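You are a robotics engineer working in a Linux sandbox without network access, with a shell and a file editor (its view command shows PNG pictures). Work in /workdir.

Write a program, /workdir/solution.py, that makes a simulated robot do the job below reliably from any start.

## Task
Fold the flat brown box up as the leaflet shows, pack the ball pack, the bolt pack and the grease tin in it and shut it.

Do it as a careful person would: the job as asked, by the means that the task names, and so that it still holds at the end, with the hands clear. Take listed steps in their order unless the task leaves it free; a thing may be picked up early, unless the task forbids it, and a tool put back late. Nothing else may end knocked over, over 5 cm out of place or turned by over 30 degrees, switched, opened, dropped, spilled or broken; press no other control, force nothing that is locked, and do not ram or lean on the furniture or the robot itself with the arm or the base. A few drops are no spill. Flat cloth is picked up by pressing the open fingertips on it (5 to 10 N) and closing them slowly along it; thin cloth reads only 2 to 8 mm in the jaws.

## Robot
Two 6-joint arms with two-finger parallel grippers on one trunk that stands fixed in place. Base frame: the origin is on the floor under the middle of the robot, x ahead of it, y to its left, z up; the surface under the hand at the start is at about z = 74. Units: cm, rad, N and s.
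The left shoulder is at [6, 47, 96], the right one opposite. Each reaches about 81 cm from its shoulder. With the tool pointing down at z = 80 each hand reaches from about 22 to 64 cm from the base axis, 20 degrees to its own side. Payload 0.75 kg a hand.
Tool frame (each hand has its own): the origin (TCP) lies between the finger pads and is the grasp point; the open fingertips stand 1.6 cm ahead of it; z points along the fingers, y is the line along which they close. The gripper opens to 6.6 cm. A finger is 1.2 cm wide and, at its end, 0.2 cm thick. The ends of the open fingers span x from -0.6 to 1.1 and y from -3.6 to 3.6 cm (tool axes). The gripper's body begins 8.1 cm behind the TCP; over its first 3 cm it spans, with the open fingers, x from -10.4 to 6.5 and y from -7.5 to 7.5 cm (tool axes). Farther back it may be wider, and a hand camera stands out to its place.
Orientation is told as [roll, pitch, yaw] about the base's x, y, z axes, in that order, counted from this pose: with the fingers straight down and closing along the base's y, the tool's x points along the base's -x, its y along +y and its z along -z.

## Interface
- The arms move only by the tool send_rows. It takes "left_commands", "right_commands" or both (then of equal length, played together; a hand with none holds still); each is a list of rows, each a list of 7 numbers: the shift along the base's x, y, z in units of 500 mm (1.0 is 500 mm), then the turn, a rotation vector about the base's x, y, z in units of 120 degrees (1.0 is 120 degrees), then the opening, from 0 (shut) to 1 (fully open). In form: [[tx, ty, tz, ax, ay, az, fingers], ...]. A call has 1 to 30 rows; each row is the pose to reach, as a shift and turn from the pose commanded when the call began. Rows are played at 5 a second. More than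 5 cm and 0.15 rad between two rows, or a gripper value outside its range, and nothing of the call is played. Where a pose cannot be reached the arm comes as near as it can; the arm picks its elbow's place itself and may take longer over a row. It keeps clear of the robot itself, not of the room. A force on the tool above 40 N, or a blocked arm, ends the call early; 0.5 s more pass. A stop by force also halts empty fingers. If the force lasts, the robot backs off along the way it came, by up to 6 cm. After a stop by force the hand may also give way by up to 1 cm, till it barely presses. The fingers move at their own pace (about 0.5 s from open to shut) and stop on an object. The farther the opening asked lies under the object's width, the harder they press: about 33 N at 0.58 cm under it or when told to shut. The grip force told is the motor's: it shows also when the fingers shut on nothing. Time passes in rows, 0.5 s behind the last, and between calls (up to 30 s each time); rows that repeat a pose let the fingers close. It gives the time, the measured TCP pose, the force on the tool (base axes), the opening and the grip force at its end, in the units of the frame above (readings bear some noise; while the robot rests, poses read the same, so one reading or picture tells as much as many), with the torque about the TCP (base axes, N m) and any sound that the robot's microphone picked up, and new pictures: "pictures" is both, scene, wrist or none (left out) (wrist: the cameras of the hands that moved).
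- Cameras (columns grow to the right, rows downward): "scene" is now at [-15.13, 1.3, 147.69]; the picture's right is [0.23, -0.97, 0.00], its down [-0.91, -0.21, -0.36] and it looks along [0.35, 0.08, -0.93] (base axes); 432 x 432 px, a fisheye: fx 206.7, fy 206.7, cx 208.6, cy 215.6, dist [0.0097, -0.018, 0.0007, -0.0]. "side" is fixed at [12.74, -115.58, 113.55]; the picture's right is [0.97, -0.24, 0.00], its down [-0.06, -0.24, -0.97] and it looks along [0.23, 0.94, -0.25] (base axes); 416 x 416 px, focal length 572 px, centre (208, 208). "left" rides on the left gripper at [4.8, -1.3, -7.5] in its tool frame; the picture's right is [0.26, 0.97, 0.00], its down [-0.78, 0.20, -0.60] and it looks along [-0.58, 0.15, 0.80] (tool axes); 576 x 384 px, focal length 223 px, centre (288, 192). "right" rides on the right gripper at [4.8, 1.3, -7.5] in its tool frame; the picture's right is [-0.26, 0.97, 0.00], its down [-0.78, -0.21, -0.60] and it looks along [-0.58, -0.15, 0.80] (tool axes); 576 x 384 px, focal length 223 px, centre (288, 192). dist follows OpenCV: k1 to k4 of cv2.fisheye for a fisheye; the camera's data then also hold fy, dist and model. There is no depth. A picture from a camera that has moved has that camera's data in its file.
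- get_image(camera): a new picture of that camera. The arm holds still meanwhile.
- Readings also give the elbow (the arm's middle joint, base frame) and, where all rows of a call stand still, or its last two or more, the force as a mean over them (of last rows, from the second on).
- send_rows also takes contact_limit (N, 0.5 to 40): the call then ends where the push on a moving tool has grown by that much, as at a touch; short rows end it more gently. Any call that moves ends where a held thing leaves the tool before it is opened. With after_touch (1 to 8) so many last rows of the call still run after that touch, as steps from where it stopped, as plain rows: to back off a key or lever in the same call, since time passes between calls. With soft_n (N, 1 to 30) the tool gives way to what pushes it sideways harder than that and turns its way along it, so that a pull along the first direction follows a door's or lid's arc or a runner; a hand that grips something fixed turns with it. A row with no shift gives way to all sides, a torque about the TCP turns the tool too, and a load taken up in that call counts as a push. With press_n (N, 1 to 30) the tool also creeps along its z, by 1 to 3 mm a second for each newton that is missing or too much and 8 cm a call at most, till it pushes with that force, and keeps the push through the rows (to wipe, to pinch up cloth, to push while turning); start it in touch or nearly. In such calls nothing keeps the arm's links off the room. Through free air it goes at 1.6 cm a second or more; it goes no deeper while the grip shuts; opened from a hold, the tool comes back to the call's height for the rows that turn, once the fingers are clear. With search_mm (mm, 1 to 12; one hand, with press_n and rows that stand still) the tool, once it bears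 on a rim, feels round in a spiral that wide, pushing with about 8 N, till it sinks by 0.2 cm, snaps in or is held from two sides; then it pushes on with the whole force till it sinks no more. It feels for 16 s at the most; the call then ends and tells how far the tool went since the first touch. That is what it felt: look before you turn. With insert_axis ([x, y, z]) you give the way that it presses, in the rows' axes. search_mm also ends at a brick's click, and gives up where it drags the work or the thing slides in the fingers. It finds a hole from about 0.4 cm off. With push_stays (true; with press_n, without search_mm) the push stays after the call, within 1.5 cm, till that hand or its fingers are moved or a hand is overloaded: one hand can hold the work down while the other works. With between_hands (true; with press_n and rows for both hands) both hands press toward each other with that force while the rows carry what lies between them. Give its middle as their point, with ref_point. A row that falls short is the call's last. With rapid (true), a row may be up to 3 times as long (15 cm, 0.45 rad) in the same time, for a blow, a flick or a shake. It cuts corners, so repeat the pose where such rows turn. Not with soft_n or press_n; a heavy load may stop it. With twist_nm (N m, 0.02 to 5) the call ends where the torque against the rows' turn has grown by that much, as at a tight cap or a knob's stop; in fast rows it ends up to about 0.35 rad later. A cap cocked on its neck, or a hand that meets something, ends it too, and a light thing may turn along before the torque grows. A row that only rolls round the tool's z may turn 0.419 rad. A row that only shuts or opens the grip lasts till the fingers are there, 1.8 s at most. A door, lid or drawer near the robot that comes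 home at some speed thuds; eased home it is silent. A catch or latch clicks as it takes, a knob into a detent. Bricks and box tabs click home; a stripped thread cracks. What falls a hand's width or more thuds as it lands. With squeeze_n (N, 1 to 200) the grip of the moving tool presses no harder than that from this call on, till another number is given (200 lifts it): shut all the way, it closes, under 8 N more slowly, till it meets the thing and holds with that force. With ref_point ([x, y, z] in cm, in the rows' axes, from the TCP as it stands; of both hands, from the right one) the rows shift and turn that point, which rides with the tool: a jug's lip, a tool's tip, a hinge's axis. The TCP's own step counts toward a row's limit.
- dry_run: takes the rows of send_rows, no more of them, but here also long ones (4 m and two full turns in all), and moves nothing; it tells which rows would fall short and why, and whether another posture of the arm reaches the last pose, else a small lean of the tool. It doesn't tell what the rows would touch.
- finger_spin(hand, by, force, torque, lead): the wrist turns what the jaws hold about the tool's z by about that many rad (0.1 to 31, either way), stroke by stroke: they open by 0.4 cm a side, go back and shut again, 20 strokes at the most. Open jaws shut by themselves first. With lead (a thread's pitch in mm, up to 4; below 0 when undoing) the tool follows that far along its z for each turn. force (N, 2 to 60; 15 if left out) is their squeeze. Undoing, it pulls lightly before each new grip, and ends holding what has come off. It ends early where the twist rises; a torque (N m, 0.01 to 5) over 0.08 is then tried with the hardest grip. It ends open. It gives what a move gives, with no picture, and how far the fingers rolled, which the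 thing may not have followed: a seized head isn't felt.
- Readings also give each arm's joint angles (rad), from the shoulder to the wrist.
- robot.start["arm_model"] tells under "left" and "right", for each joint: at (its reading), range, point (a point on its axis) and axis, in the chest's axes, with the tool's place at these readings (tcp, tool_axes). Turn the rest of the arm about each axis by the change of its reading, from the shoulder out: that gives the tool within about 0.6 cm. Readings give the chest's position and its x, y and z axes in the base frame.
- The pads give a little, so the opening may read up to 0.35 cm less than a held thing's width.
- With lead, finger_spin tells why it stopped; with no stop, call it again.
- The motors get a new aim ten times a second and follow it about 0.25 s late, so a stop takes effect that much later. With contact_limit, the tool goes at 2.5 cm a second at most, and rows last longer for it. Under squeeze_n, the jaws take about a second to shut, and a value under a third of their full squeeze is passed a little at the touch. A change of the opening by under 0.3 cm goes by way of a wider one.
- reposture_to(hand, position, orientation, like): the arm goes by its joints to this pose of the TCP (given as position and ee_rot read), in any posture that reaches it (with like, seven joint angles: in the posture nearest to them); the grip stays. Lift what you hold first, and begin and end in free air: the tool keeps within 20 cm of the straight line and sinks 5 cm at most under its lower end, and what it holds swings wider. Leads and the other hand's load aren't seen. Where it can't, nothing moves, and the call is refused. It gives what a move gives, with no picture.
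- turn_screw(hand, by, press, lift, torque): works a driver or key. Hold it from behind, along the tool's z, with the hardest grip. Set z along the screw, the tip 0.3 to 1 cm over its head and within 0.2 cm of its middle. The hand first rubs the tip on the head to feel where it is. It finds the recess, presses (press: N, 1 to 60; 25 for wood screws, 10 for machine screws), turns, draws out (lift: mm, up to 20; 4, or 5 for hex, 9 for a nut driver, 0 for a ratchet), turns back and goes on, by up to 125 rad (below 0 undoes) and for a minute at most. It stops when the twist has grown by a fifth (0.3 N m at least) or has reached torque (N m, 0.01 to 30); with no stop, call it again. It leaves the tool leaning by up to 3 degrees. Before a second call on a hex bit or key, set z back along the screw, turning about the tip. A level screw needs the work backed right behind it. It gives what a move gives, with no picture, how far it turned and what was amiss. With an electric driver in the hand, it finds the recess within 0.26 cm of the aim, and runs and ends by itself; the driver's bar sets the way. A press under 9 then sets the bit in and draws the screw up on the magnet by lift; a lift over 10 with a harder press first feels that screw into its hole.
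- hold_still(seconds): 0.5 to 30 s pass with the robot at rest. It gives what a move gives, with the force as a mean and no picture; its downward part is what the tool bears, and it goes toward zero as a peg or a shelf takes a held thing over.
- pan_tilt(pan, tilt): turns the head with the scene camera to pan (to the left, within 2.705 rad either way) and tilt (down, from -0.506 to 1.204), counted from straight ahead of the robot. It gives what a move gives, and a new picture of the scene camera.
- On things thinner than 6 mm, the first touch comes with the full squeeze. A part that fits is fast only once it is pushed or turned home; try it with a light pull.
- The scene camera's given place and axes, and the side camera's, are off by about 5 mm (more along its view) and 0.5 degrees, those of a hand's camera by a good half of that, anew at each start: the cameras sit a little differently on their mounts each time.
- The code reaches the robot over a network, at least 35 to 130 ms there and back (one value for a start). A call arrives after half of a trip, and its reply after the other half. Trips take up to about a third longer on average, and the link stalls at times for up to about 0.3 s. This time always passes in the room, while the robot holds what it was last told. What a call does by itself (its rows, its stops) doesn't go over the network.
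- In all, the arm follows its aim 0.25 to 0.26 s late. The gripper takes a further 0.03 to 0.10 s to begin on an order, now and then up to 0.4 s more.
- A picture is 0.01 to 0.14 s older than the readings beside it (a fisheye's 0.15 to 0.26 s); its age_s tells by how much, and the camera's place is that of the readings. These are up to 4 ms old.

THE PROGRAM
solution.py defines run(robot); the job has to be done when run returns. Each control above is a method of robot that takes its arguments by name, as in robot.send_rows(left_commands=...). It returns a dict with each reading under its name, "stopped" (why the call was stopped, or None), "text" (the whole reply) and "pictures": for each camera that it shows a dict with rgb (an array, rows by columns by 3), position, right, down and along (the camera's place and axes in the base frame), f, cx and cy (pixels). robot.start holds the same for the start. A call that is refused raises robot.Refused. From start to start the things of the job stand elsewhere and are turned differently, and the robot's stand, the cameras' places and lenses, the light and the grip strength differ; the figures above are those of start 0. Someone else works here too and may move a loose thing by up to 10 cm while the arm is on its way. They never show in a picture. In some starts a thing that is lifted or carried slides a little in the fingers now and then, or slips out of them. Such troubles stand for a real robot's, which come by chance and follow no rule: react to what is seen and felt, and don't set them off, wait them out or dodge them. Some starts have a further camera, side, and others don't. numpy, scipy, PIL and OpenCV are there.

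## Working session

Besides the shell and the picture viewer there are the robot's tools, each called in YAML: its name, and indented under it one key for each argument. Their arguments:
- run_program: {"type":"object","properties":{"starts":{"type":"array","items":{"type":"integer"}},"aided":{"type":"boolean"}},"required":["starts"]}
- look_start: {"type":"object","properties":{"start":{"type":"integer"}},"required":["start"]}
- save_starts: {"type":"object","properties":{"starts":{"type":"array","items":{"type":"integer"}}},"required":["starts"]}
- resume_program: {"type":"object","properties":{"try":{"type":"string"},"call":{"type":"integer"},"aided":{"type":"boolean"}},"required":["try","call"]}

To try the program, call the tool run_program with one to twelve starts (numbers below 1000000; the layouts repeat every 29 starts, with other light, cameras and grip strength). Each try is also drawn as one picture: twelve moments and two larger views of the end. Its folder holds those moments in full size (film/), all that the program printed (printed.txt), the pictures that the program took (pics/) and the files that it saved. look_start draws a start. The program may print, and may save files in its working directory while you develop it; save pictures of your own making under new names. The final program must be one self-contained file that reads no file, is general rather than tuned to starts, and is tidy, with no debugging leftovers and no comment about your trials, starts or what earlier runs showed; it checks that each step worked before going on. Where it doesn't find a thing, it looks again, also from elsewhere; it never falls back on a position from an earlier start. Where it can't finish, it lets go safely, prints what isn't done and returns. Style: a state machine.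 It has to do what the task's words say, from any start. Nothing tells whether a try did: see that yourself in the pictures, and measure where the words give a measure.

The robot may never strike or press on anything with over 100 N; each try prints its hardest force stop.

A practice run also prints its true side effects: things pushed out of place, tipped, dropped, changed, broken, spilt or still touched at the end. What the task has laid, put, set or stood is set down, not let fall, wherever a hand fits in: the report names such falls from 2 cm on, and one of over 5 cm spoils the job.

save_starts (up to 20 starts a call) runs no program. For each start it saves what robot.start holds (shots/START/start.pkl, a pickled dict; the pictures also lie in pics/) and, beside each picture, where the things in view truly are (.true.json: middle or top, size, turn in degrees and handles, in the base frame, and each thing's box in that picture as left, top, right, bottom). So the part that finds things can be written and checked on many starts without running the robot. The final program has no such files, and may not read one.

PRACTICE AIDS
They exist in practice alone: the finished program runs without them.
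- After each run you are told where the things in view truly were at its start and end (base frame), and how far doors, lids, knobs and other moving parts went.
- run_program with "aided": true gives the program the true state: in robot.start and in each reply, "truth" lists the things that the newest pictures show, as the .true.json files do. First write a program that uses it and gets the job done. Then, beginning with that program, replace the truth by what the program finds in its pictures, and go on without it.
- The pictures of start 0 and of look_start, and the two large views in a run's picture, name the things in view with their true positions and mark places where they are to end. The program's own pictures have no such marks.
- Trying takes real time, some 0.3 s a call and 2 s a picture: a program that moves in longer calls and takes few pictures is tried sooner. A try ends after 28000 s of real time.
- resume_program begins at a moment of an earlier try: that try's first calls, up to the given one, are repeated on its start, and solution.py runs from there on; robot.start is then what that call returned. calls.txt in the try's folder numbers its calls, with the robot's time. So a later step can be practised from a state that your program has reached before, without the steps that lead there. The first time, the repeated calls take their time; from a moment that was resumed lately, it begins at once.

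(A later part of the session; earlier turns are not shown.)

```bash
cd /workdir; cat src/f_job.py | sed -n 330,640p
```

```text
    def fold_ear(self, hand, s):
        """Pinches an ear from above and turns it well past square about its crease."""
        rig, end = self.rig, self.arms[hand].side
        side, ear = END_NAMES[s] + " side", END_NAMES[s] + (" front ear" if end > 0 else " back ear")

        def on_ear(wall, fold, width, height=3.4):
            tilt, swing = turn(Y, s * (90 - wall)), turn(Z, s * end * fold)
            return rig.at(vec(s * SIDE_X, end * SIDE_Y, CARD / 2) + tilt @ swing @ vec(0, end * 3.6, height),
                          tilt @ swing @ hand_axes(-90 * s * end), width)

        if self.box.angle(ear) > 75:
            return
        rig.move({hand: [on_ear(self.box.angle(side), -8, 5.5, height) for height in (9, 6.5)]}, rest=1, free=True)
        rig.look(hand)
        wall, fold = self.box.angle(side), max(self.box.angle(ear), -8)
        rig.move({hand: [on_ear(wall, fold, 5.5)]}, step=1.2, rest=1, free=True)
        rig.grip(hand, 0)
        require(self.arms[hand].width > 0.1, f"the {ear} wasn't caught")
        rig.move({hand: [on_ear(wall + part * (87 - wall), fold + part * (145 - fold), 0) for part in np.linspace(0.1, 1, 10)]}, rest=1)
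        self.box.expect(ear, 40, 20)
        rig.wait(7)
        require(self.arms[hand].width > 0.1, f"the {ear} slipped")
        rig.move({hand: [on_ear(87 + part * (wall - 87), 145 - 60 * part, 0) for part in np.linspace(0.2, 1, 5)]})
        rig.grip(hand, 2.5)
        rig.move({hand: [on_ear(wall, 85, 2.5, 9)]}, rest=1, free=True)
        self.box.expect(ear, 84, 5)

    def fold_back_ears(self):
        self.pin({"left": (0, 16, 25)}, 12)
        for s in (-1, 1):
            self.fold_ear("right", s)
        self.rig.rise("left", 8)
        self.rig.move({"right": [self.rig.at((0, -20, 10), hand_axes(-90, -10))]})

    def fold_front_ears(self):
        self.slide(ON_FRONT_WALL, vec(37.5, 1, TABLE))
        self.pin({"right": (0, -16, -10)}, 12)
        for s in (1, -1):
            self.fold_ear("left", s)
        self.rig.look("left")
        self.rig.rise("right", 9)

    def raise_front(self):
        """Pries up the inner wall, which opens a way under the front wall, and stands that against the ears."""
        rig = self.rig
        inner = Hinge(rig, "left", (0, 13.8), Y, INNER_END - 13.8, hand_axes(0, 10))
        front = Hinge(rig, "left", (0, END_Y), Y, WALL, hand_axes(0, 25))
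        rig.move({"left": [rig.at((0, 14, 10), inner.rotation), inner.at(inner.width + 0.8, 8)]})
        self.pin({"right": (0, -3.3, -15)}, HOLD)
        self.lift_edge("wall top", inner)
        path = [front.at(7, 2), front.at(5.3, 0.6, 2), front.arc(14, 4.5, 1, 3, 0.3)] + [front.arc(degrees, 4.3, 0, 4) for degrees in (30, 45, 60, 75, 86)]
        rig.move({"left": path}, step=1, rest=1)
        rig.wait(8)
        rig.move({"left": [front.arc(65, 4.3), front.at(5.5, 3.5), front.at(5.5, 11)]}, step=1.5, rest=1, free=True)
        self.confirm("left", "front wall", 50, {"wall top": 6, "inner wall": 15})

    def roll_over(self):
        """One finger turns the inner wall over the ears while the other backs the front wall.

        It presses close to the creases at first, or the inner one would take the bend that the outer one needs.
        """
        rig, box = self.rig, self.box

        def upper(front, over, along=1.25):
            inner = min(over / 2, 42)
            folds = {"front wall": front, "wall top": over - inner, "inner wall": inner}
            return box.point("inner wall", vec(0, INNER_Y + along, -CARD / 2), folds)

        def leaning(front, over, width, back=0, above=0):
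            rotation = hand_axes(0, 52)
            return rig.at(upper(front, over) + vec(0, back, above) + width / 2 * rotation[:, 1], rotation, width)

        def spanning(over, height, force, along=1.25):
            high, (cos, sin) = upper(89, over, along), polar(1, over)
            low = box.point("front wall", vec(0, END_Y + height, -CARD / 2), {"front wall": 89})
            lean = np.degrees(np.arctan2(high[2] - low[2], low[1] - high[1]))
            return rig.at((high + low) / 2, hand_axes(0, lean), np.linalg.norm(high - low), -force * vec(0, max(cos, 0) + 0.1, sin))

        if not self.arms["right"].goal.push.any():
            self.pin({"right": (0, -3.3, -15)}, HOLD)
        bent, width = (24, 3) if box.angle("wall top") + box.angle("inner wall") < 45 else (49, 4)
        rig.move({"left": [leaning(51, bent, width, 4, 5), leaning(51, bent, width, 2)]}, step=2, rest=1, free=True)
        raising = [leaning(front, bent + more, width) for front, more in ((62, 2), (76, 6), (88, 12))]
        rig.move({"left": raising + [spanning(bent + 36, 4.3, 9), spanning(85, 4.2, 11)]}, step=0.8, rest=1)
        for crease in ROLLED:
            box.expect(crease, 58, 10)
        rig.move({"left": [spanning(110, 3.9, 12), spanning(130, 3.6, 13)]}, step=0.3, rest=8)
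        away = [rig.at(tip, hand_axes(-90, -15)) for tip in ((0, -3.3, 7.5), (0, -14, 10))]
        rig.move({"right": [self.bearing("right", 0), *away]}, free=True)
        rig.move({"left": [spanning(130, 3.3, 6, 1.8), spanning(135, 2.5, 3, 3.15)]}, step=0.6, rest=1)

    def lock_tabs(self):
        """Pinches the inner wall upright, wipes it down so that its tabs enter their slots, and presses them home from above."""
        rig, arm = self.rig, self.arms["left"]

        def astride(inner, outer, height=0.85, width=None, down=0):
            return rig.at((0, (inner + outer) / 2, height), hand_axes(0), outer - inner if width is None else width, -down * Z)

        def on_top(height, down=0):
            return rig.at((0, 7.75, height), hand_axes(-90), 0, -down * Z)

        rig.move({"left": [astride(5.3, 8.45, 2.3), astride(5.5, 8.4, 1.6), astride(5.55, 8.4)]}, step=0.8, rest=1)
        for _ in range(6):
            rig.move({"left": [astride(8.35 - part * arm.width, 8.35) for part in (0.75, 0.55)] + [astride(7.3, 8.3, width=0)]}, rest=3)
            if not DOUBLE_WALL < arm.width < 2.8:
                break
            rig.move({"left": [astride(7.5 - arm.width, 8.45)]}, rest=3, free=True)
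        if arm.width <= DOUBLE_WALL:
            rig.move({"left": [astride(7.3, 8.3, 0.95 - down / 40, 0, down) for down in (0, 0, 0, 4, 8, 12, 16, 16, 16, 16, 8, 0)]}, squeeze_n=7)
        for crease in ROLLED:
            self.box.expect(crease, 89.5, 5)
        self.pin({"right": (0, -16, -10)}, 12)
        rig.grip("left", OPEN, squeeze_n=200)
        rig.rise("left", 9)
        if not rig.clicks:
            self.confirm("left", "front wall", 89.5, dict.fromkeys(ROLLED, 89.5))
        rig.move({"left": [on_top(8.5), on_top(6.5)]}, rest=1, free=True)
        rig.move({"left": [on_top(5.6, down) for down in (0, 5, 10, 15, 20, 20, 20, 10, 0)]}, step=0.5)
        rig.rise(*HANDS, 7)
        require(rig.clicks, "the tabs didn't click home")
        for crease in (*ROLLED, "far side", "near side", "far front ear", "near front ear"):
            self.box.expect(crease, 89.5, 1)
        rig.look("left", "scene", moved=True)

    def fold_wing(self, s):
        wing = END_NAMES[s] + " wing"
        self.slide(ON_FLOOR, self.work_place(LID_X + TUCK, 11))
        hinge = Hinge(self.rig, "right", (s * LID_X, -25), s * X, TUCK, hand_axes(-90, -16 - 4 * s, 7 * s))
        pressing = hinge.with_hand(hand_axes(-90, -36, 7 * s))
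        self.rig.move({"right": [self.rig.at((4 * s, -33, 9), hinge.rotation), hinge.at(TUCK + 0.8, 8)]})
        self.pin({"left": (-1.3 * s, -18.6, 28)}, HOLD)
        self.lift_edge(wing, hinge)
        self.press_over(pressing, 115, [pressing.at(4, 3), hinge.at(6, 9)])
        self.confirm("right", wing, 68)
        self.rig.rise("left", 8)

    def fold_flap(self):
        hinge = Hinge(self.rig, "right", (3.5, FLAP_Y), -Y, TUCK, hand_axes(0, -17))
        pressing = hinge.with_hand(hand_axes(0, -35), 3)
        self.rig.move({"right": [hinge.at(TUCK + 5, 9)]})
        self.pin({"left": (-0.8, -20, 36)}, HOLD)
        self.lift_edge("flap", hinge)
        self.press_over(pressing, 142, [pressing.at(2, 3), hinge.at(8, 9)])
        self.confirm("right", "flap", 85)
        self.rig.rise("left", 10)

    def raise_lid(self):
        """Lifts the lid by its flap till a finger fits under it, then pushes it up till the back wall stands against its ears."""
        rig, box = self.rig, self.box
        self.slide(ON_FLOOR, vec(37.5, 5, TABLE))
        hinge = Hinge(rig, "right", (0, -END_Y), -Y, -FLAP_Y - END_Y + CARD / 2, hand_axes(0, -35))

        def on_flap(back, width, above=0, pull=0):
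            lid = box.angle("lid") * (1 - pull / 7)
            return rig.at(box.point("flap", vec(0, FLAP_Y - 2.2, 0), {"back wall": back, "lid": lid}) + above * Z,
                          hand_axes(0, box.angle("flap") - 90 + 0.8 * back + lid), width, vec(0, *polar(pull, 180 - back)))

        def under_lid(degrees):
            return hinge.at(*np.subtract(polar(hinge.width, degrees), polar(2, max(degrees, 55))), 1.5 * polar(1, degrees)[1])

        holding = [rig.at((0, 2, CARD + height), hand_axes(0, 12), 0, -down * Z) for height, down in ((9, 0), (1.5, 0), (0, 0), (0, 14))]
        rig.move({"left": holding[:2], "right": [on_flap(box.angle("back wall"), 4, above) for above in (9, 4)]}, rest=1, free=True)
        rig.look("right")
        start = box.angle("back wall")
        rig.move({"left": holding[2:], "right": [on_flap(start, 4)]}, step=1, rest=1)
        rig.grip("right", 0)
        require(self.arms["right"].width > 0.1, "the flap wasn't caught")
        rig.move({"right": [on_flap(back, 0, 0, min(2 * k, 7)) for k, back in enumerate(np.linspace(start, 34, 10))]}, step=1, rest=15)
        box.expect("lid", box.angle("lid") / 2, 3)
        rig.move({"right": [on_flap(back, 0, 0, pull) for back, pull in ((29, 5), (24, 3), (20, 1), (16, 0), (12, 0))]}, step=1)
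        rig.grip("right", 4)
        rig.move({"right": [on_flap(12, 4, 5), hinge.at(hinge.width + 3, 12), hinge.at(hinge.width + 1.5, 0.8)]}, rest=1, free=True)
        rig.move({"right": [under_lid(degrees) for degrees in range(7, 50, 6)]}, step=1.5, rest=1)
        rig.move({"right": [under_lid(degrees) for degrees in range(54, 97, 6)]}, step=1.5, rest=1)
        rig.wait(6)
        rig.move({"right": [under_lid(degrees) for degrees in range(90, 49, -10)] + [hinge.at(17, 15), hinge.at(22, 18)]}, step=2, rest=1, free=True)
        self.confirm("right", "back wall", 39, {"lid": 2})
        rig.rise("left", 10)

    # -------------------------------------------------------- shutting

    def on_lid(self, back, lid, along, lean, across=0, away=0, down=0):
        """The right hand's open fingertips on the outside of the lid, so far along it."""
        point = self.box.point("lid", vec(across, LID_Y - along, -CARD - away), {"back wall": back, "lid": lid})
        return self.rig.at(point, hand_axes(-90, lean), OPEN, -down * Z)

    def bracing(self, gap=0.0, height=2.5):
        """The left hand's open fingertips before the front wall."""
        return self.rig.at((0, END_Y + 0.6 + gap, height), hand_axes(-90, 35))

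    def see_lid(self, back, lid, **others):
        for crease, (degrees, spread) in {"back wall": back, "lid": lid, **others}.items():
            self.box.expect(crease, degrees, spread)
        self.rig.look(*HANDS, moved=True)
        return self.box.angle("back wall"), self.box.angle("lid")

    def place_box(self):
        """Takes the open box by its front wall to where it is shut."""
        rig = self.rig

        def astride(height, width):
            return rig.at((0, 7.8, height), hand_axes(0, 3, -lean), width)

        for lean in (0, 12, 24, 36):
            if self.arms["left"].reach(astride(3.3, 4).tip, astride(3.3, 4).rotation) < 58:
                break
        rig.move({"left": [astride(12, 4), astride(7.5, 4)]}, rest=1, free=True)
        rig.look("left")
        rig.move({"left": [astride(3.3, 4)]}, step=1.2, rest=1)
        rig.grip("left", 0)
        require(self.arms["left"].width > 0.5, "the front wall wasn't caught")
        self.box.x[Tracker.PLACE] = SHUT_PLACE
        rig.move({"left": [astride(3.3, 0)]}, step=1.5, rest=1)
        rig.grip("left", 4)
        rig.move({"left": [astride(8.5, 4)]}, step=2)

    def tip_lid(self):
        """Pushes the lid forward till it leans over the box, while the left hand keeps the box from sliding."""
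        rig, box = self.rig, self.box
        if box.angle("back wall") < 70:
            self.place_box()
        rig.move({"left": [self.bracing(3, 9), self.bracing(2)]}, rest=1, free=True)
        back, lid = self.see_lid((box.angle("back wall"), 4), (box.angle("lid"), 4))
        stages = [stage for stage in ((40, 2, 13.3), (55, 7, 13.3), (70, 11, 13), (80, 13, 12), (88, 16, 11), (90, 31, 10))
                  if stage[0] + stage[1] > back + lid] or [(back, lid, 10)]
        rig.move({"left": [self.bracing()],
                  "right": [self.on_lid(back, lid, stages[0][2] + beyond, lean, 7.5, away) for beyond, lean, away in ((9.5, -50, 1), (6, -58, 4), (0, -58, 3))]},
                 rest=1, free=True)
        rig.move({"right": [self.on_lid(*stage, -58, 7.5) for stage in stages]}, step=1.5, rest=10, free=True)
        box.expect("back wall", 90, 2)
        box.expect("lid", stages[-1][1] - 2, 3)

    def wings_inside(self, *views):
        return all(self.box.favours({wing: 88}, {wing: 45}, *views) > 0.35 for wing in WINGS)

    def tuck_wings(self):
        """Both hands pinch the wings in and take the lid down by them till they are inside the side walls."""
        rig, box = self.rig, self.box

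        def on_wing(s, lid, fold, depth):
            wing = END_NAMES[s] + " wing"
            return box.point(wing, vec(s * (LID_X + depth), LID_Y - 10, -CARD / 2), {"lid": lid, wing: fold})

        def spanning(lid, fold, push=0):
            drop = polar(3.1, fold)[1] + 0.35 + min(push, 4) / 7
            tilt = turn(vec(0, *polar(1, 90 - lid)), np.degrees(np.arcsin(drop / OPEN)))
            return rig.at(on_wing(1, lid, fold, 3.1) - OPEN / 2 * tilt @ X, tilt @ hand_axes(-90, -60), OPEN, -push * X)

        def poking(lid, fold, push=0, away=0):
            return rig.at(on_wing(-1, lid, fold, 3.4) + vec(-0.43 - 0.6 * away, 0, away), hand_axes(0, 10, -34), 0, push * X)

        def pinch(*stages):
            """Returns how much farther apart the hands end than they should."""
            rig.move({"right": [spanning(*stage) for stage in stages], "left": [poking(*stage) for stage in stages]}, step=0.5, rest=1)
            return sum(-arm.side * (arm.true_tip()[0] - arm.goal.tip) @ box.axes[:, 0] for arm in self.arms.values())

        around = [self.bracing(3, 9), rig.at((-12, 14, 16), hand_axes(-45, 8, -3), 0)]
        rig.move({"left": around + [poking(box.angle("lid"), 40, 0, away) for away in (4, 1.5)]}, rest=1, free=True)
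        start = self.see_lid((90, 2), (box.angle("lid"), 4))[1]
        lid = min(start, 30)
        require(pinch((start, 40), (start, 56), (start, 70, 2), (lid, 85, 3), (lid, 108, 4)) < 0.45, "the wings don't fold in")
        gap = pinch(*[(lid, 108, 4) for lid in (34, 40, 50, 60)])
        rig.move({"right": [spanning(59, 85), self.on_lid(90, 56, 9.5, -52, 7.5, 0.5)],
                  "left": [poking(59, 85), poking(56, 60, 0, 2)]}, step=1, rest=1, free=True)
        self.see_lid((89, 2), (54, 5), **dict.fromkeys(WINGS, (88, 2)))
        views = [rig.view("right")]
        rig.move({"left": [poking(56, 60, 0, 6)] + around[::-1] + [self.bracing(2), self.bracing()]}, rest=1, free=True)
        require(gap < 1.1 and self.wings_inside(*views, rig.view("left"), rig.view("scene")), "the wings aren't inside the side walls")

    def tuck_flap(self):
        """Takes the lid down to the front wall, and on while the left hand holds its flap in."""
        rig, box = self.rig, self.box

        def on_flap(lid, fold, depth, push=0, away=0):
            point = box.point("flap", vec(0, FLAP_Y - depth, -CARD / 2), {"back wall": 90, "lid": lid, "flap": fold})
            return rig.at(point + vec(0, 0.35 + away, 0.3 * away), hand_axes(-90, 50), OPEN, -push * Y)

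        start = box.angle("lid")
        require(start > 42, "the lid has sprung back", back_to="tip the lid over")
        rig.move({"right": [self.on_lid(90, start, 10, -45, 5, 1), self.on_lid(90, start, 11.5, -38, 0, 1)]}, step=2, rest=1, free=True)
        rig.move({"right": [self.on_lid(90, lid, 11.5, -35, down=down) for lid, down in ((start, 0), (max(start, 60), 2), (67, 3))]}, step=0.8, rest=1)
        rig.move({"left": [self.bracing(2.5, 4), on_flap(66, 80, 3, 0, 2.5), on_flap(66, 80, 3, 0, 1)]}, step=2.5, rest=1, free=True)
        lid = self.see_lid((90, 1), (66, 3))[1]
        rig.move({"left": [on_flap(lid, 85, 3), on_flap(lid, 106, 3, 2)]}, step=0.5, rest=1)
        stages = ((73, 2.8), (80, 1.9))
        rig.move({"left": [on_flap(lid, 106, depth, 2) for lid, depth in stages],
                  "right": [self.on_lid(90, lid, 11.5, -35, down=4) for lid, _ in stages]}, step=0.5, rest=2)
        require(rig.tip("right")[2] < WALL + 3.2, "the flap doesn't go inside the front wall")
        box.expect("lid", 82, 3)
        rig.move({"left": [on_flap(80, 90, 1.5, 0, 3), self.bracing(2.5), self.bracing(0.1)]}, step=1.5, rest=1, free=True)

    def press_shut(self):
        rig = self.rig
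        rig.move({"right": [self.on_lid(90, lid, 11.5, -30, down=down) for lid, down in ((85, 4), (90, 5), (91, 6))]}, step=0.6, rest=1)
        rig.wait(10)
        rig.move({"right": [self.on_lid(90, 90, 11.5, -30, away=away) for away in (0, 1.5, 9)],
                  "left": [self.bracing(0.1), self.bracing(2), self.bracing(4, 11)]}, rest=1, free=True)
        self.see_lid((89, 3), (89, 4), flap=(88, 2))

    def check_shut(self):
        self.park(*HANDS)
        self.rig.wait(5)
        scene = self.rig.view("scene")
        self.box.loosen(0.3, 1)
        self.box.update(scene)
        require(self.box.favours({"lid": 91}, {"lid": 74}, scene) > 0.55, "the lid doesn't stay shut")
```

```bash
cd /workdir; cat src/a_geom.py src/b_arm.py src/d_rig.py
```

```text
import re
from collections import Counter
from contextlib import suppress
from functools import partial
from itertools import product

import cv2
import numpy as np
from scipy.linalg import block_diag
from scipy.ndimage import map_coordinates
from scipy.spatial.transform import Rotation

TABLE = 74.0
HANDS = ("left", "right")
X, Y, Z = np.eye(3)


# ---------------------------------------------------------------- geometry (cm)

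def vec(*values):
    return np.array(values, float)


def unit(v):
    return v / np.maximum(np.linalg.norm(v, axis=-1, keepdims=True), 1e-9)


def spin(axis, angle):
    """Rotation matrix about a unit axis, in radians."""
    x, y, z = axis
    k = np.array([[0, -z, y], [z, 0, -x], [-y, x, 0]], float)
    return np.eye(3) + np.sin(angle) * k + (1 - np.cos(angle)) * k @ k


def turn(axis, degrees):
    return spin(axis, np.radians(degrees))


def rotvec(matrix):
    return Rotation.from_matrix(matrix).as_rotvec()


def matrix(vector):
    return Rotation.from_rotvec(vector).as_matrix()


def polar(radius, degrees):
    return radius * np.cos(np.radians(degrees)), radius * np.sin(np.radians(degrees))


# ---------------------------------------------------------------- the blank
# Box frame: origin on the table under the middle of the box floor, y toward the
# front wall, x toward the far side wall. Outlines run anticlockwise on the flat blank.

CARD = 0.28
SIDE_X, SIDE_Y, END_Y, WALL = 8.65, 7.8, 8.15, 5.3
LID_X, LID_Y, FLAP_Y, INNER_Y, INNER_END = 8.17, -13.45, -28.75, 14.15, 19.2


def mirror_x(outline):
    return [(-x, y) for x, y in reversed(outline)]


def mirror_y(outline):
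    return [(x, -y) for x, y in reversed(outline)]


def symmetric(half):
    return half + mirror_x(half)


SIDE = [(SIDE_X, -SIDE_Y), (13.95, -SIDE_Y), (13.95, SIDE_Y), (SIDE_X, SIDE_Y)]
EAR = [(8.95, SIDE_Y), (13.75, SIDE_Y), (13.75, 11.9), (12.75, 13.75), (8.95, 13.75)]
WING = [(LID_X, -27.8), (12.45, -26.3), (12.45, -19.2), (11.6, -16.9), (10.35, -15.2), (9.2, -14.25), (LID_X, -14.0)]
PANELS = {  # name: parent, a point on the crease, the crease's axis, outline
    "floor": (None, (0, 0), X, symmetric([(SIDE_X, -END_Y), (SIDE_X, END_Y)])),
    "far side": ("floor", (SIDE_X, 0), -Y, SIDE),
    "near side": ("floor", (-SIDE_X, 0), Y, mirror_x(SIDE)),
    "far front ear": ("far side", (0, SIDE_Y), X, EAR),
    "near front ear": ("near side", (0, SIDE_Y), X, mirror_x(EAR)),
    "far back ear": ("far side", (0, -SIDE_Y), -X, mirror_y(EAR)),
    "near back ear": ("near side", (0, -SIDE_Y), -X, mirror_x(mirror_y(EAR))),
    "front wall": ("floor", (0, END_Y), X, symmetric([(SIDE_X, END_Y), (SIDE_X, 13.45)])),
    "wall top": ("front wall", (0, 13.45), X, symmetric([(8.3, 13.45), (8.3, INNER_Y)])),
    "inner wall": ("wall top", (0, INNER_Y), X, symmetric([(8.22, INNER_Y), (8.22, INNER_END)])),
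    "back wall": ("floor", (0, -END_Y), -X, symmetric([(SIDE_X, LID_Y), (SIDE_X, -END_Y)])),
    "lid": ("back wall", (0, LID_Y), -X, symmetric([(LID_X, FLAP_Y), (LID_X, LID_Y)])),
    "far wing": ("lid", (LID_X, 0), -Y, WING),
    "near wing": ("lid", (-LID_X, 0), Y, mirror_x(WING)),
    "flap": ("lid", (0, FLAP_Y), -X, symmetric([(6.5, -33.05), (7.6, FLAP_Y)])),
}
NAMES = list(PANELS)
CREASES = NAMES[1:]
END_NAMES = {1: "far", -1: "near"}
OUTLINES = [np.array([(x, y, 0) for x, y in PANELS[name][3]], float) for name in NAMES]


def carries(crease, panel):
    """Whether the panel moves when that crease is folded."""
    return panel is not None and (panel == crease or carries(crease, PANELS[panel][0]))


def edge_samples(spacing=0.5):
    """Points along all panel edges: the point, its outward normal and its panel's number."""
    found = []
    for number, outline in enumerate(OUTLINES):
        for a, b in zip(outline, np.roll(outline, -1, 0)):
            count = int(np.linalg.norm(b - a) / spacing)
            found += [(a + (b - a) * (k + 0.5) / count, np.cross(unit(b - a), Z), number) for k in range(count)]
    return [np.array(column) for column in zip(*found)]


def face_samples(spacing=0.6):
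    """Points spread over all panels: the point and its panel's number."""
    found = [(vec(x, y, 0), number) for number, outline in enumerate(OUTLINES)
             for x in np.arange(*np.sort(outline[:, 0])[[0, -1]], spacing) for y in np.arange(*np.sort(outline[:, 1])[[0, -1]], spacing)
             if cv2.pointPolygonTest(outline[:, :2].astype(np.float32), (float(x), float(y)), True) > 0.4]
    return [np.array(column) for column in zip(*found)]


EDGE_POINTS, EDGE_NORMALS, EDGE_PANELS = edge_samples()
FACE_POINTS, FACE_PANELS = face_samples()
CARRIES = np.array([[carries(crease, panel) for crease in CREASES] for panel in NAMES])


def panel_poses(place, angles):
    """Rotations and shifts that take the flat panels to the base frame."""
    rotations, shifts = [spin(Z, place[2])], [vec(place[0], place[1], TABLE + CARD / 2)]
    for name, angle in zip(CREASES, angles):
        parent, point, axis, _ = PANELS[name]
        k, fold, point = NAMES.index(parent), spin(axis, angle), vec(*point, 0)
        rotations.append(rotations[k] @ fold)
        shifts.append(shifts[k] + rotations[k] @ (point - fold @ point))
    return np.array(rotations), np.array(shifts)


def first_card(poses, eye, targets):
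    """How far each ray from the eye goes till it meets card; 1 is the way to its target."""
    nearest = np.full(len(targets), np.inf)
    for rotation, shift, outline in zip(*poses, OUTLINES):
        start, rays = (eye - shift) @ rotation, (targets - eye) @ rotation
        way = -start[2] / np.where(np.abs(rays[:, 2]) < 1e-9, 1e-9, rays[:, 2])
        offset = (start + way[:, None] * rays)[:, None] - outline
        sides = np.roll(outline, -1, 0) - outline
        inside = (sides[:, 0] * offset[..., 1] >= sides[:, 1] * offset[..., 0]).all(1)
        nearest = np.where(inside & (way > 0), np.minimum(nearest, way), nearest)
    return nearest


# ---------------------------------------------------------------- the arms

UPPER_ARM, FOREARM, HAND = vec(6, 0, 30), vec(0, 0, 30), vec(0, 0, 20)
TOOL_DOWN = np.diag([-1.0, 1.0, -1.0])
TIP = vec(0.38, 0, 1.55)  # between the fingertips, tool frame
OPEN = 6.6
FRICTION_LAG = vec(0.0053, 0.0115, 0.007, 0.002, 0.0013, 0.004)  # rad; the shoulder's goes with its load
SAG = vec(0, 0.0054, 0.001, 0, 0.004, 0)  # rad per N m of the hand's weight
STIFFNESS = vec(80, 250, 200, 25, 120, 25)  # N m per rad


class Goal:
    """Where a hand's fingertips are to be, how wide, and the force they are to exert."""

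    def __init__(self, tip, rotation, width, push=(0, 0, 0)):
        self.tip, self.rotation, self.width, self.push = vec(*tip), rotation, width, vec(*push)

    def toward(self, other, part):
        rotation = matrix(part * rotvec(other.rotation @ self.rotation.T)) @ self.rotation
        return Goal(self.tip + part * (other.tip - self.tip), rotation,
                    self.width + part * (other.width - self.width), self.push + part * (other.push - self.push))


class Arm:
    """Turns goals into rows, making up for the joints' offsets, friction, sag and softness."""

    def __init__(self, name, reading):
        self.name = name
        self.side = 1 if name == "left" else -1
        self.offsets, self.stretch = np.zeros(6), np.zeros(3)
        self.lag, self.load = FRICTION_LAG, np.ones(6)
        self.doubt = np.diag(np.square(np.r_[np.zeros(6), 0.2 * FRICTION_LAG]))
        self.read(reading)
        self.goal = Goal(*self.true_tip(), min(self.width, OPEN))
        self.restart()

    def forward(self, q):
        """TCP, tool axes, Jacobian and joint places."""
        roll = -self.side * Z
        point, rotation, axes, points = vec(6, 47 * self.side, 96), np.eye(3), [], []
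        for axis, angle, link in zip((roll, Y, Y, roll, Y, roll), q, (0 * Z, UPPER_ARM, FOREARM, 0 * Z, 0 * Z, HAND)):
            axes.append(rotation @ axis)
            points.append(point)
            rotation = rotation @ spin(axis, angle)
            point = point + rotation @ link
        axes, points = np.array(axes), np.array(points)
        return point, rotation, np.vstack([np.cross(axes, point - points).T, axes.T]), points

    def inverse(self, point, rotation, q):
        scale = vec(1, 1, 1, 20, 20, 20)
        for _ in range(25):
            at, axes, jacobian, _ = self.forward(q)
            error = scale * np.r_[point - at, rotvec(rotation @ axes.T)]
            if np.linalg.norm(error) < 0.003:
                break
            jacobian = scale[:, None] * jacobian
            step = np.linalg.solve(jacobian.T @ jacobian + 0.5 * np.eye(6), jacobian.T @ error)
            q = q + step * min(1, 0.3 / max(np.abs(step).max(), 1e-9))
            q[2] = max(q[2], 0.3)
        return q

    def read(self, reading):
        self.position = vec(*reading[self.name + "_position"])
        self.axes = Rotation.from_euler("xyz", reading[self.name + "_ee_rot"]).as_matrix() @ TOOL_DOWN
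        self.width = reading[self.name + "_grip_width"]
        self.force = vec(*reading[self.name + "_ft_force"])
        self.q = self.inverse(self.position, self.axes, np.delete(reading[self.name + "_joint angles"], 2))

    def restart(self):
        """Takes the command to be what holds the arm where it stands."""
        self.command = Goal(*self.forward(self.q - self.give(self.q, 0 * Z)[0])[:2], self.goal.width)
        self.goal = Goal(*self.true_tip(), self.goal.width)
        self.wanted = self.learnt_at = self.q
        self.lead, self.bias = np.zeros(6), np.zeros(6)
        self.doubt[:6, :6] += np.diag(np.square([0.6] * 3 + [0.02] * 3))

    def true_tip(self, q=None):
        point, rotation = self.forward((self.q if q is None else q) + self.offsets)[:2]
        return point + rotation @ (self.stretch + TIP), rotation

    def reach(self, tip, rotation):
        """How far the wrist would be from the shoulder."""
        return np.linalg.norm(tip - rotation @ (TIP + HAND) - vec(6, 47 * self.side, 96))

    def present(self):
        """The last goal, as it stands with what is now known of the arm."""
        return Goal(*self.true_tip(self.wanted), self.goal.width, self.goal.push)

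    def give(self, q, push):
        """How far the joints sink under the hand's weight, and yield to a push of the fingertips."""
        _, rotation, jacobian, _ = self.forward(q)

        def torque(lever, force):
            return jacobian.T @ np.r_[force, np.cross(rotation @ lever, force)] / 100

        return SAG * torque(-12 * Z, -9 * Z), -torque(TIP, push) / STIFFNESS

    def aim(self, goal):
        """The command that takes the arm on to this goal."""
        true = self.inverse(goal.tip - goal.rotation @ (self.stretch + TIP), goal.rotation, self.wanted + self.offsets)
        q = true - self.offsets
        self.lead = np.clip(self.lead + 6 * (q - self.wanted) / FRICTION_LAG, -1, 1)
        self.wanted, self.goal = q, goal
        point, rotation, jacobian, _ = self.forward(q)
        sag, strain = self.give(q, goal.push)
        self.load[1] = max(abs(sag[1] + 0.6 * strain[1]) / 0.022, 0.25)
        twist = jacobian @ (self.lead * self.load * self.lag - sag - strain) - np.r_[self.bias[:3], rotation @ self.bias[3:]]
        return Goal(point + twist[:3], matrix(twist[3:]) @ rotation, goal.width)

    def rows(self, commands):
        origin, self.command = self.command, commands[-1]
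        return [[float(v) for v in (*(c.tip - origin.tip) / 50, *rotvec(c.rotation @ origin.rotation.T) / np.radians(120),
                                    np.clip(c.width / OPEN, 0, 1))] for c in commands]

    def learn(self):
        """After a move through free air: learns the command's bias and the joints' lag from where the arm came to rest."""
        point, rotation, jacobian, _ = self.forward(self.wanted)
        error = np.r_[self.position - point, rotvec(self.axes @ rotation.T)]
        drift = 0.6 + 2 * np.linalg.norm(self.q - self.learnt_at)
        self.doubt[:6, :6] += np.diag(np.square(drift * vec(0.08, 0.08, 0.08, 0.003, 0.003, 0.003)))
        stuck = jacobian * self.lag * np.where(np.abs(self.lead) < 1, 0.7, 0.15)
        effect = np.c_[block_diag(np.eye(3), rotation), -jacobian * self.lead * self.load]
        noise = stuck @ stuck.T + np.diag(np.square([0.03] * 3 + [0.002] * 3))
        spread = effect @ self.doubt @ effect.T + noise
        gain = self.doubt @ effect.T @ np.linalg.inv(spread) / max(error @ np.linalg.solve(spread, error) / 12, 1)
        self.bias, self.lag = self.bias + gain[:6] @ error, np.clip(self.lag + gain[6:] @ error, 0, 2 * FRICTION_LAG)
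        self.doubt = self.doubt - gain @ effect @ self.doubt
        self.wanted = self.learnt_at = self.q

    def spheres(self):
        """Balls that cover the arm, as rows of x, y, z and radius."""
        point, rotation, _, joints = self.forward(self.q + self.offsets)
        chain = [(joints[1], joints[2], 5.0), (joints[2], joints[4], 4.5), (joints[4], point - 10 * rotation[:, 2], 4.5)]
        balls = [(*(a + (b - a) * t), radius) for a, b, radius in chain for t in np.linspace(0, 1, 8)]
        half = self.width / 2
        parts = [(0, y, -8.5, 3.2) for y in (-6, -3, 0, 3, 6)] + [(-8.5, 0, -12, 3.8), (-5, 0, -13, 2.5), (5, 0, -8, 2.5)]
        parts += [(0.2, s * (half + out), z, radius) for s in (-1, 1)
                  for out, z, radius in ((0.2, 0.8, 1.1), (0.6, -0.8, 1.7), (1.1, -2.6, 2.4), (1.5, -4.8, 3.2))]
        return np.array(balls + [(*(point + rotation @ (self.stretch + part[:3])), part[3]) for part in np.array(parts)])


# ---------------------------------------------------------------- moving and looking

class Trouble(Exception):
    """A step did not go as planned. It may name an earlier state to go back to."""

    def __init__(self, what, back_to=None):
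        super().__init__(what)
        self.back_to = back_to


def require(condition, otherwise, back_to=None):
    if not condition:
        raise Trouble(otherwise, back_to)


def hand_axes(yaw, toward_y=0, toward_x=0):
    """A hand pointing down, turned by yaw, with its body then leaning toward +y and +x (degrees)."""
    return turn(Y, toward_x) @ turn(X, -toward_y) @ turn(Z, yaw) @ TOOL_DOWN


def item_axes(yaw, lean):
    """A hand pointing down and turned by yaw, leaning about the line of its jaws toward its camera."""
    return turn(Z, yaw) @ hand_axes(0, 0, -lean)


def divide(moments, step, swing, settle=False):
    """Fills in between the moments, each a goal for every hand, so that no hand goes farther than a step or a swing."""
    filled = []
    for before, after in zip(moments, moments[1:]):
        count = int(np.ceil(max(max(np.linalg.norm(b.tip - a.tip) / step, np.linalg.norm(rotvec(b.rotation @ a.rotation.T)) / swing, 1e-3)
                                for a, b in zip(before, after))))
        filled += [[a.toward(b, (n + 1) / count) for a, b in zip(before, after)] for n in range(count)]
        if settle and count > 2:
            filled.append(after)
    return filled


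class Rig:
    """Both arms, the cameras and what is known of the box."""

    def __init__(self, robot):
        self.robot = robot
        self.arms = {hand: Arm(hand, robot.start) for hand in HANDS}
        self.box = Tracker(self.arms)
        self.clicks = 0

    def at(self, tip, rotation, width=OPEN, push=(0, 0, 0)):
        """A goal given in the box's frame."""
        axes = self.box.axes
        return Goal(self.box.origin + axes @ tip, axes @ rotation, width, axes @ push)

    def tip(self, hand):
        """Where a hand's fingertips are, in the box's frame."""
        return (self.arms[hand].true_tip()[0] - self.box.origin) @ self.box.axes

    def take(self, reply):
        for arm in self.arms.values():
            arm.read(reply)
        self.clicks += reply["text"].count("click")
        return reply

    def move(self, paths, step=3.5, rest=0, free=False, laden=False, **options):
        """Plays each hand's list of goals, together. Free moves end in the air, where the arm's lag can be learnt.

        Card that springs off the fingers stops a call like a dropped thing does; unless the hand is laden, the move goes on.
        """
        arms = [self.arms[hand] for hand in paths]
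        count = max(map(len, paths.values()))
        corners = [[path[min(k, len(path) - 1)] for path in paths.values()] for k in range(count)]
        goals = divide([[arm.present() for arm in arms]] + corners, step, 0.125, free)
        aims = [[arm.aim(goal) for arm, goal in zip(arms, moment)] for moment in goals + goals[-1:] * rest]
        commands = divide([[arm.command for arm in arms]] + aims, 4.9, 0.147)
        for first in range(0, len(commands), 30):
            rows = {arm.name + "_commands": arm.rows(track) for arm, track in zip(arms, zip(*commands[first:first + 30]))}
            reply = self.take(self.robot.send_rows(**rows, **options, pictures="none"))
            if stop := "a hand fell short" if "short by" in reply["text"] else reply["stopped"]:
                pushing = {hand: [arm.present()] for hand, arm in self.arms.items() if arm.goal.push.any()}
                for arm in self.arms.values():
                    arm.restart()
                require("left the tool" in stop and not laden, stop)
                played = min(first + int(re.search(r"row (\d+)", stop)[1]), len(goals))
                return self.move(pushing | dict(zip(paths, zip(*goals[played - 1:]))), step, rest, free and not pushing, **options)
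        if free:
            for hand in paths:
                self.arms[hand].learn()

    def grip(self, hand, width, **options):
        goal = self.arms[hand].present()
        self.move({hand: [Goal(goal.tip, goal.rotation, width, goal.push)]}, rest=2, **options)

    def rise(self, *hands_and_height):
        """The hands stop pushing and go straight up."""
        *hands, height = hands_and_height
        starts = {hand: self.arms[hand].present() for hand in hands}
        self.move({hand: [Goal(start.tip + up * Z, start.rotation, start.width) for up in (0, 0.7, height)] for hand, start in starts.items()},
                  rest=1, free=True)

    def wait(self, seconds):
        self.take(self.robot.hold_still(seconds=seconds))

    def view(self, camera):
        return View(camera, self.robot.get_image(camera=camera)["pictures"][camera], self.arms)

    def look(self, *cameras, moved=False):
        """Brings what is known of the box up to date, searching nearby if it may have moved or doesn't fit the pictures."""
        box, views = self.box, [self.view(camera) for camera in cameras]
        if moved:
            box.locate(views)
        box.loosen(0.3, 1)
        fits = [box.update(view) for view in views]
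        if max(fits) < 1 and min(fits) < 0:
            views.insert(0, self.view("scene"))
            box.locate(views)
            require(max([box.update(view) for view in views]) > 0, "the box isn't where it was")
```

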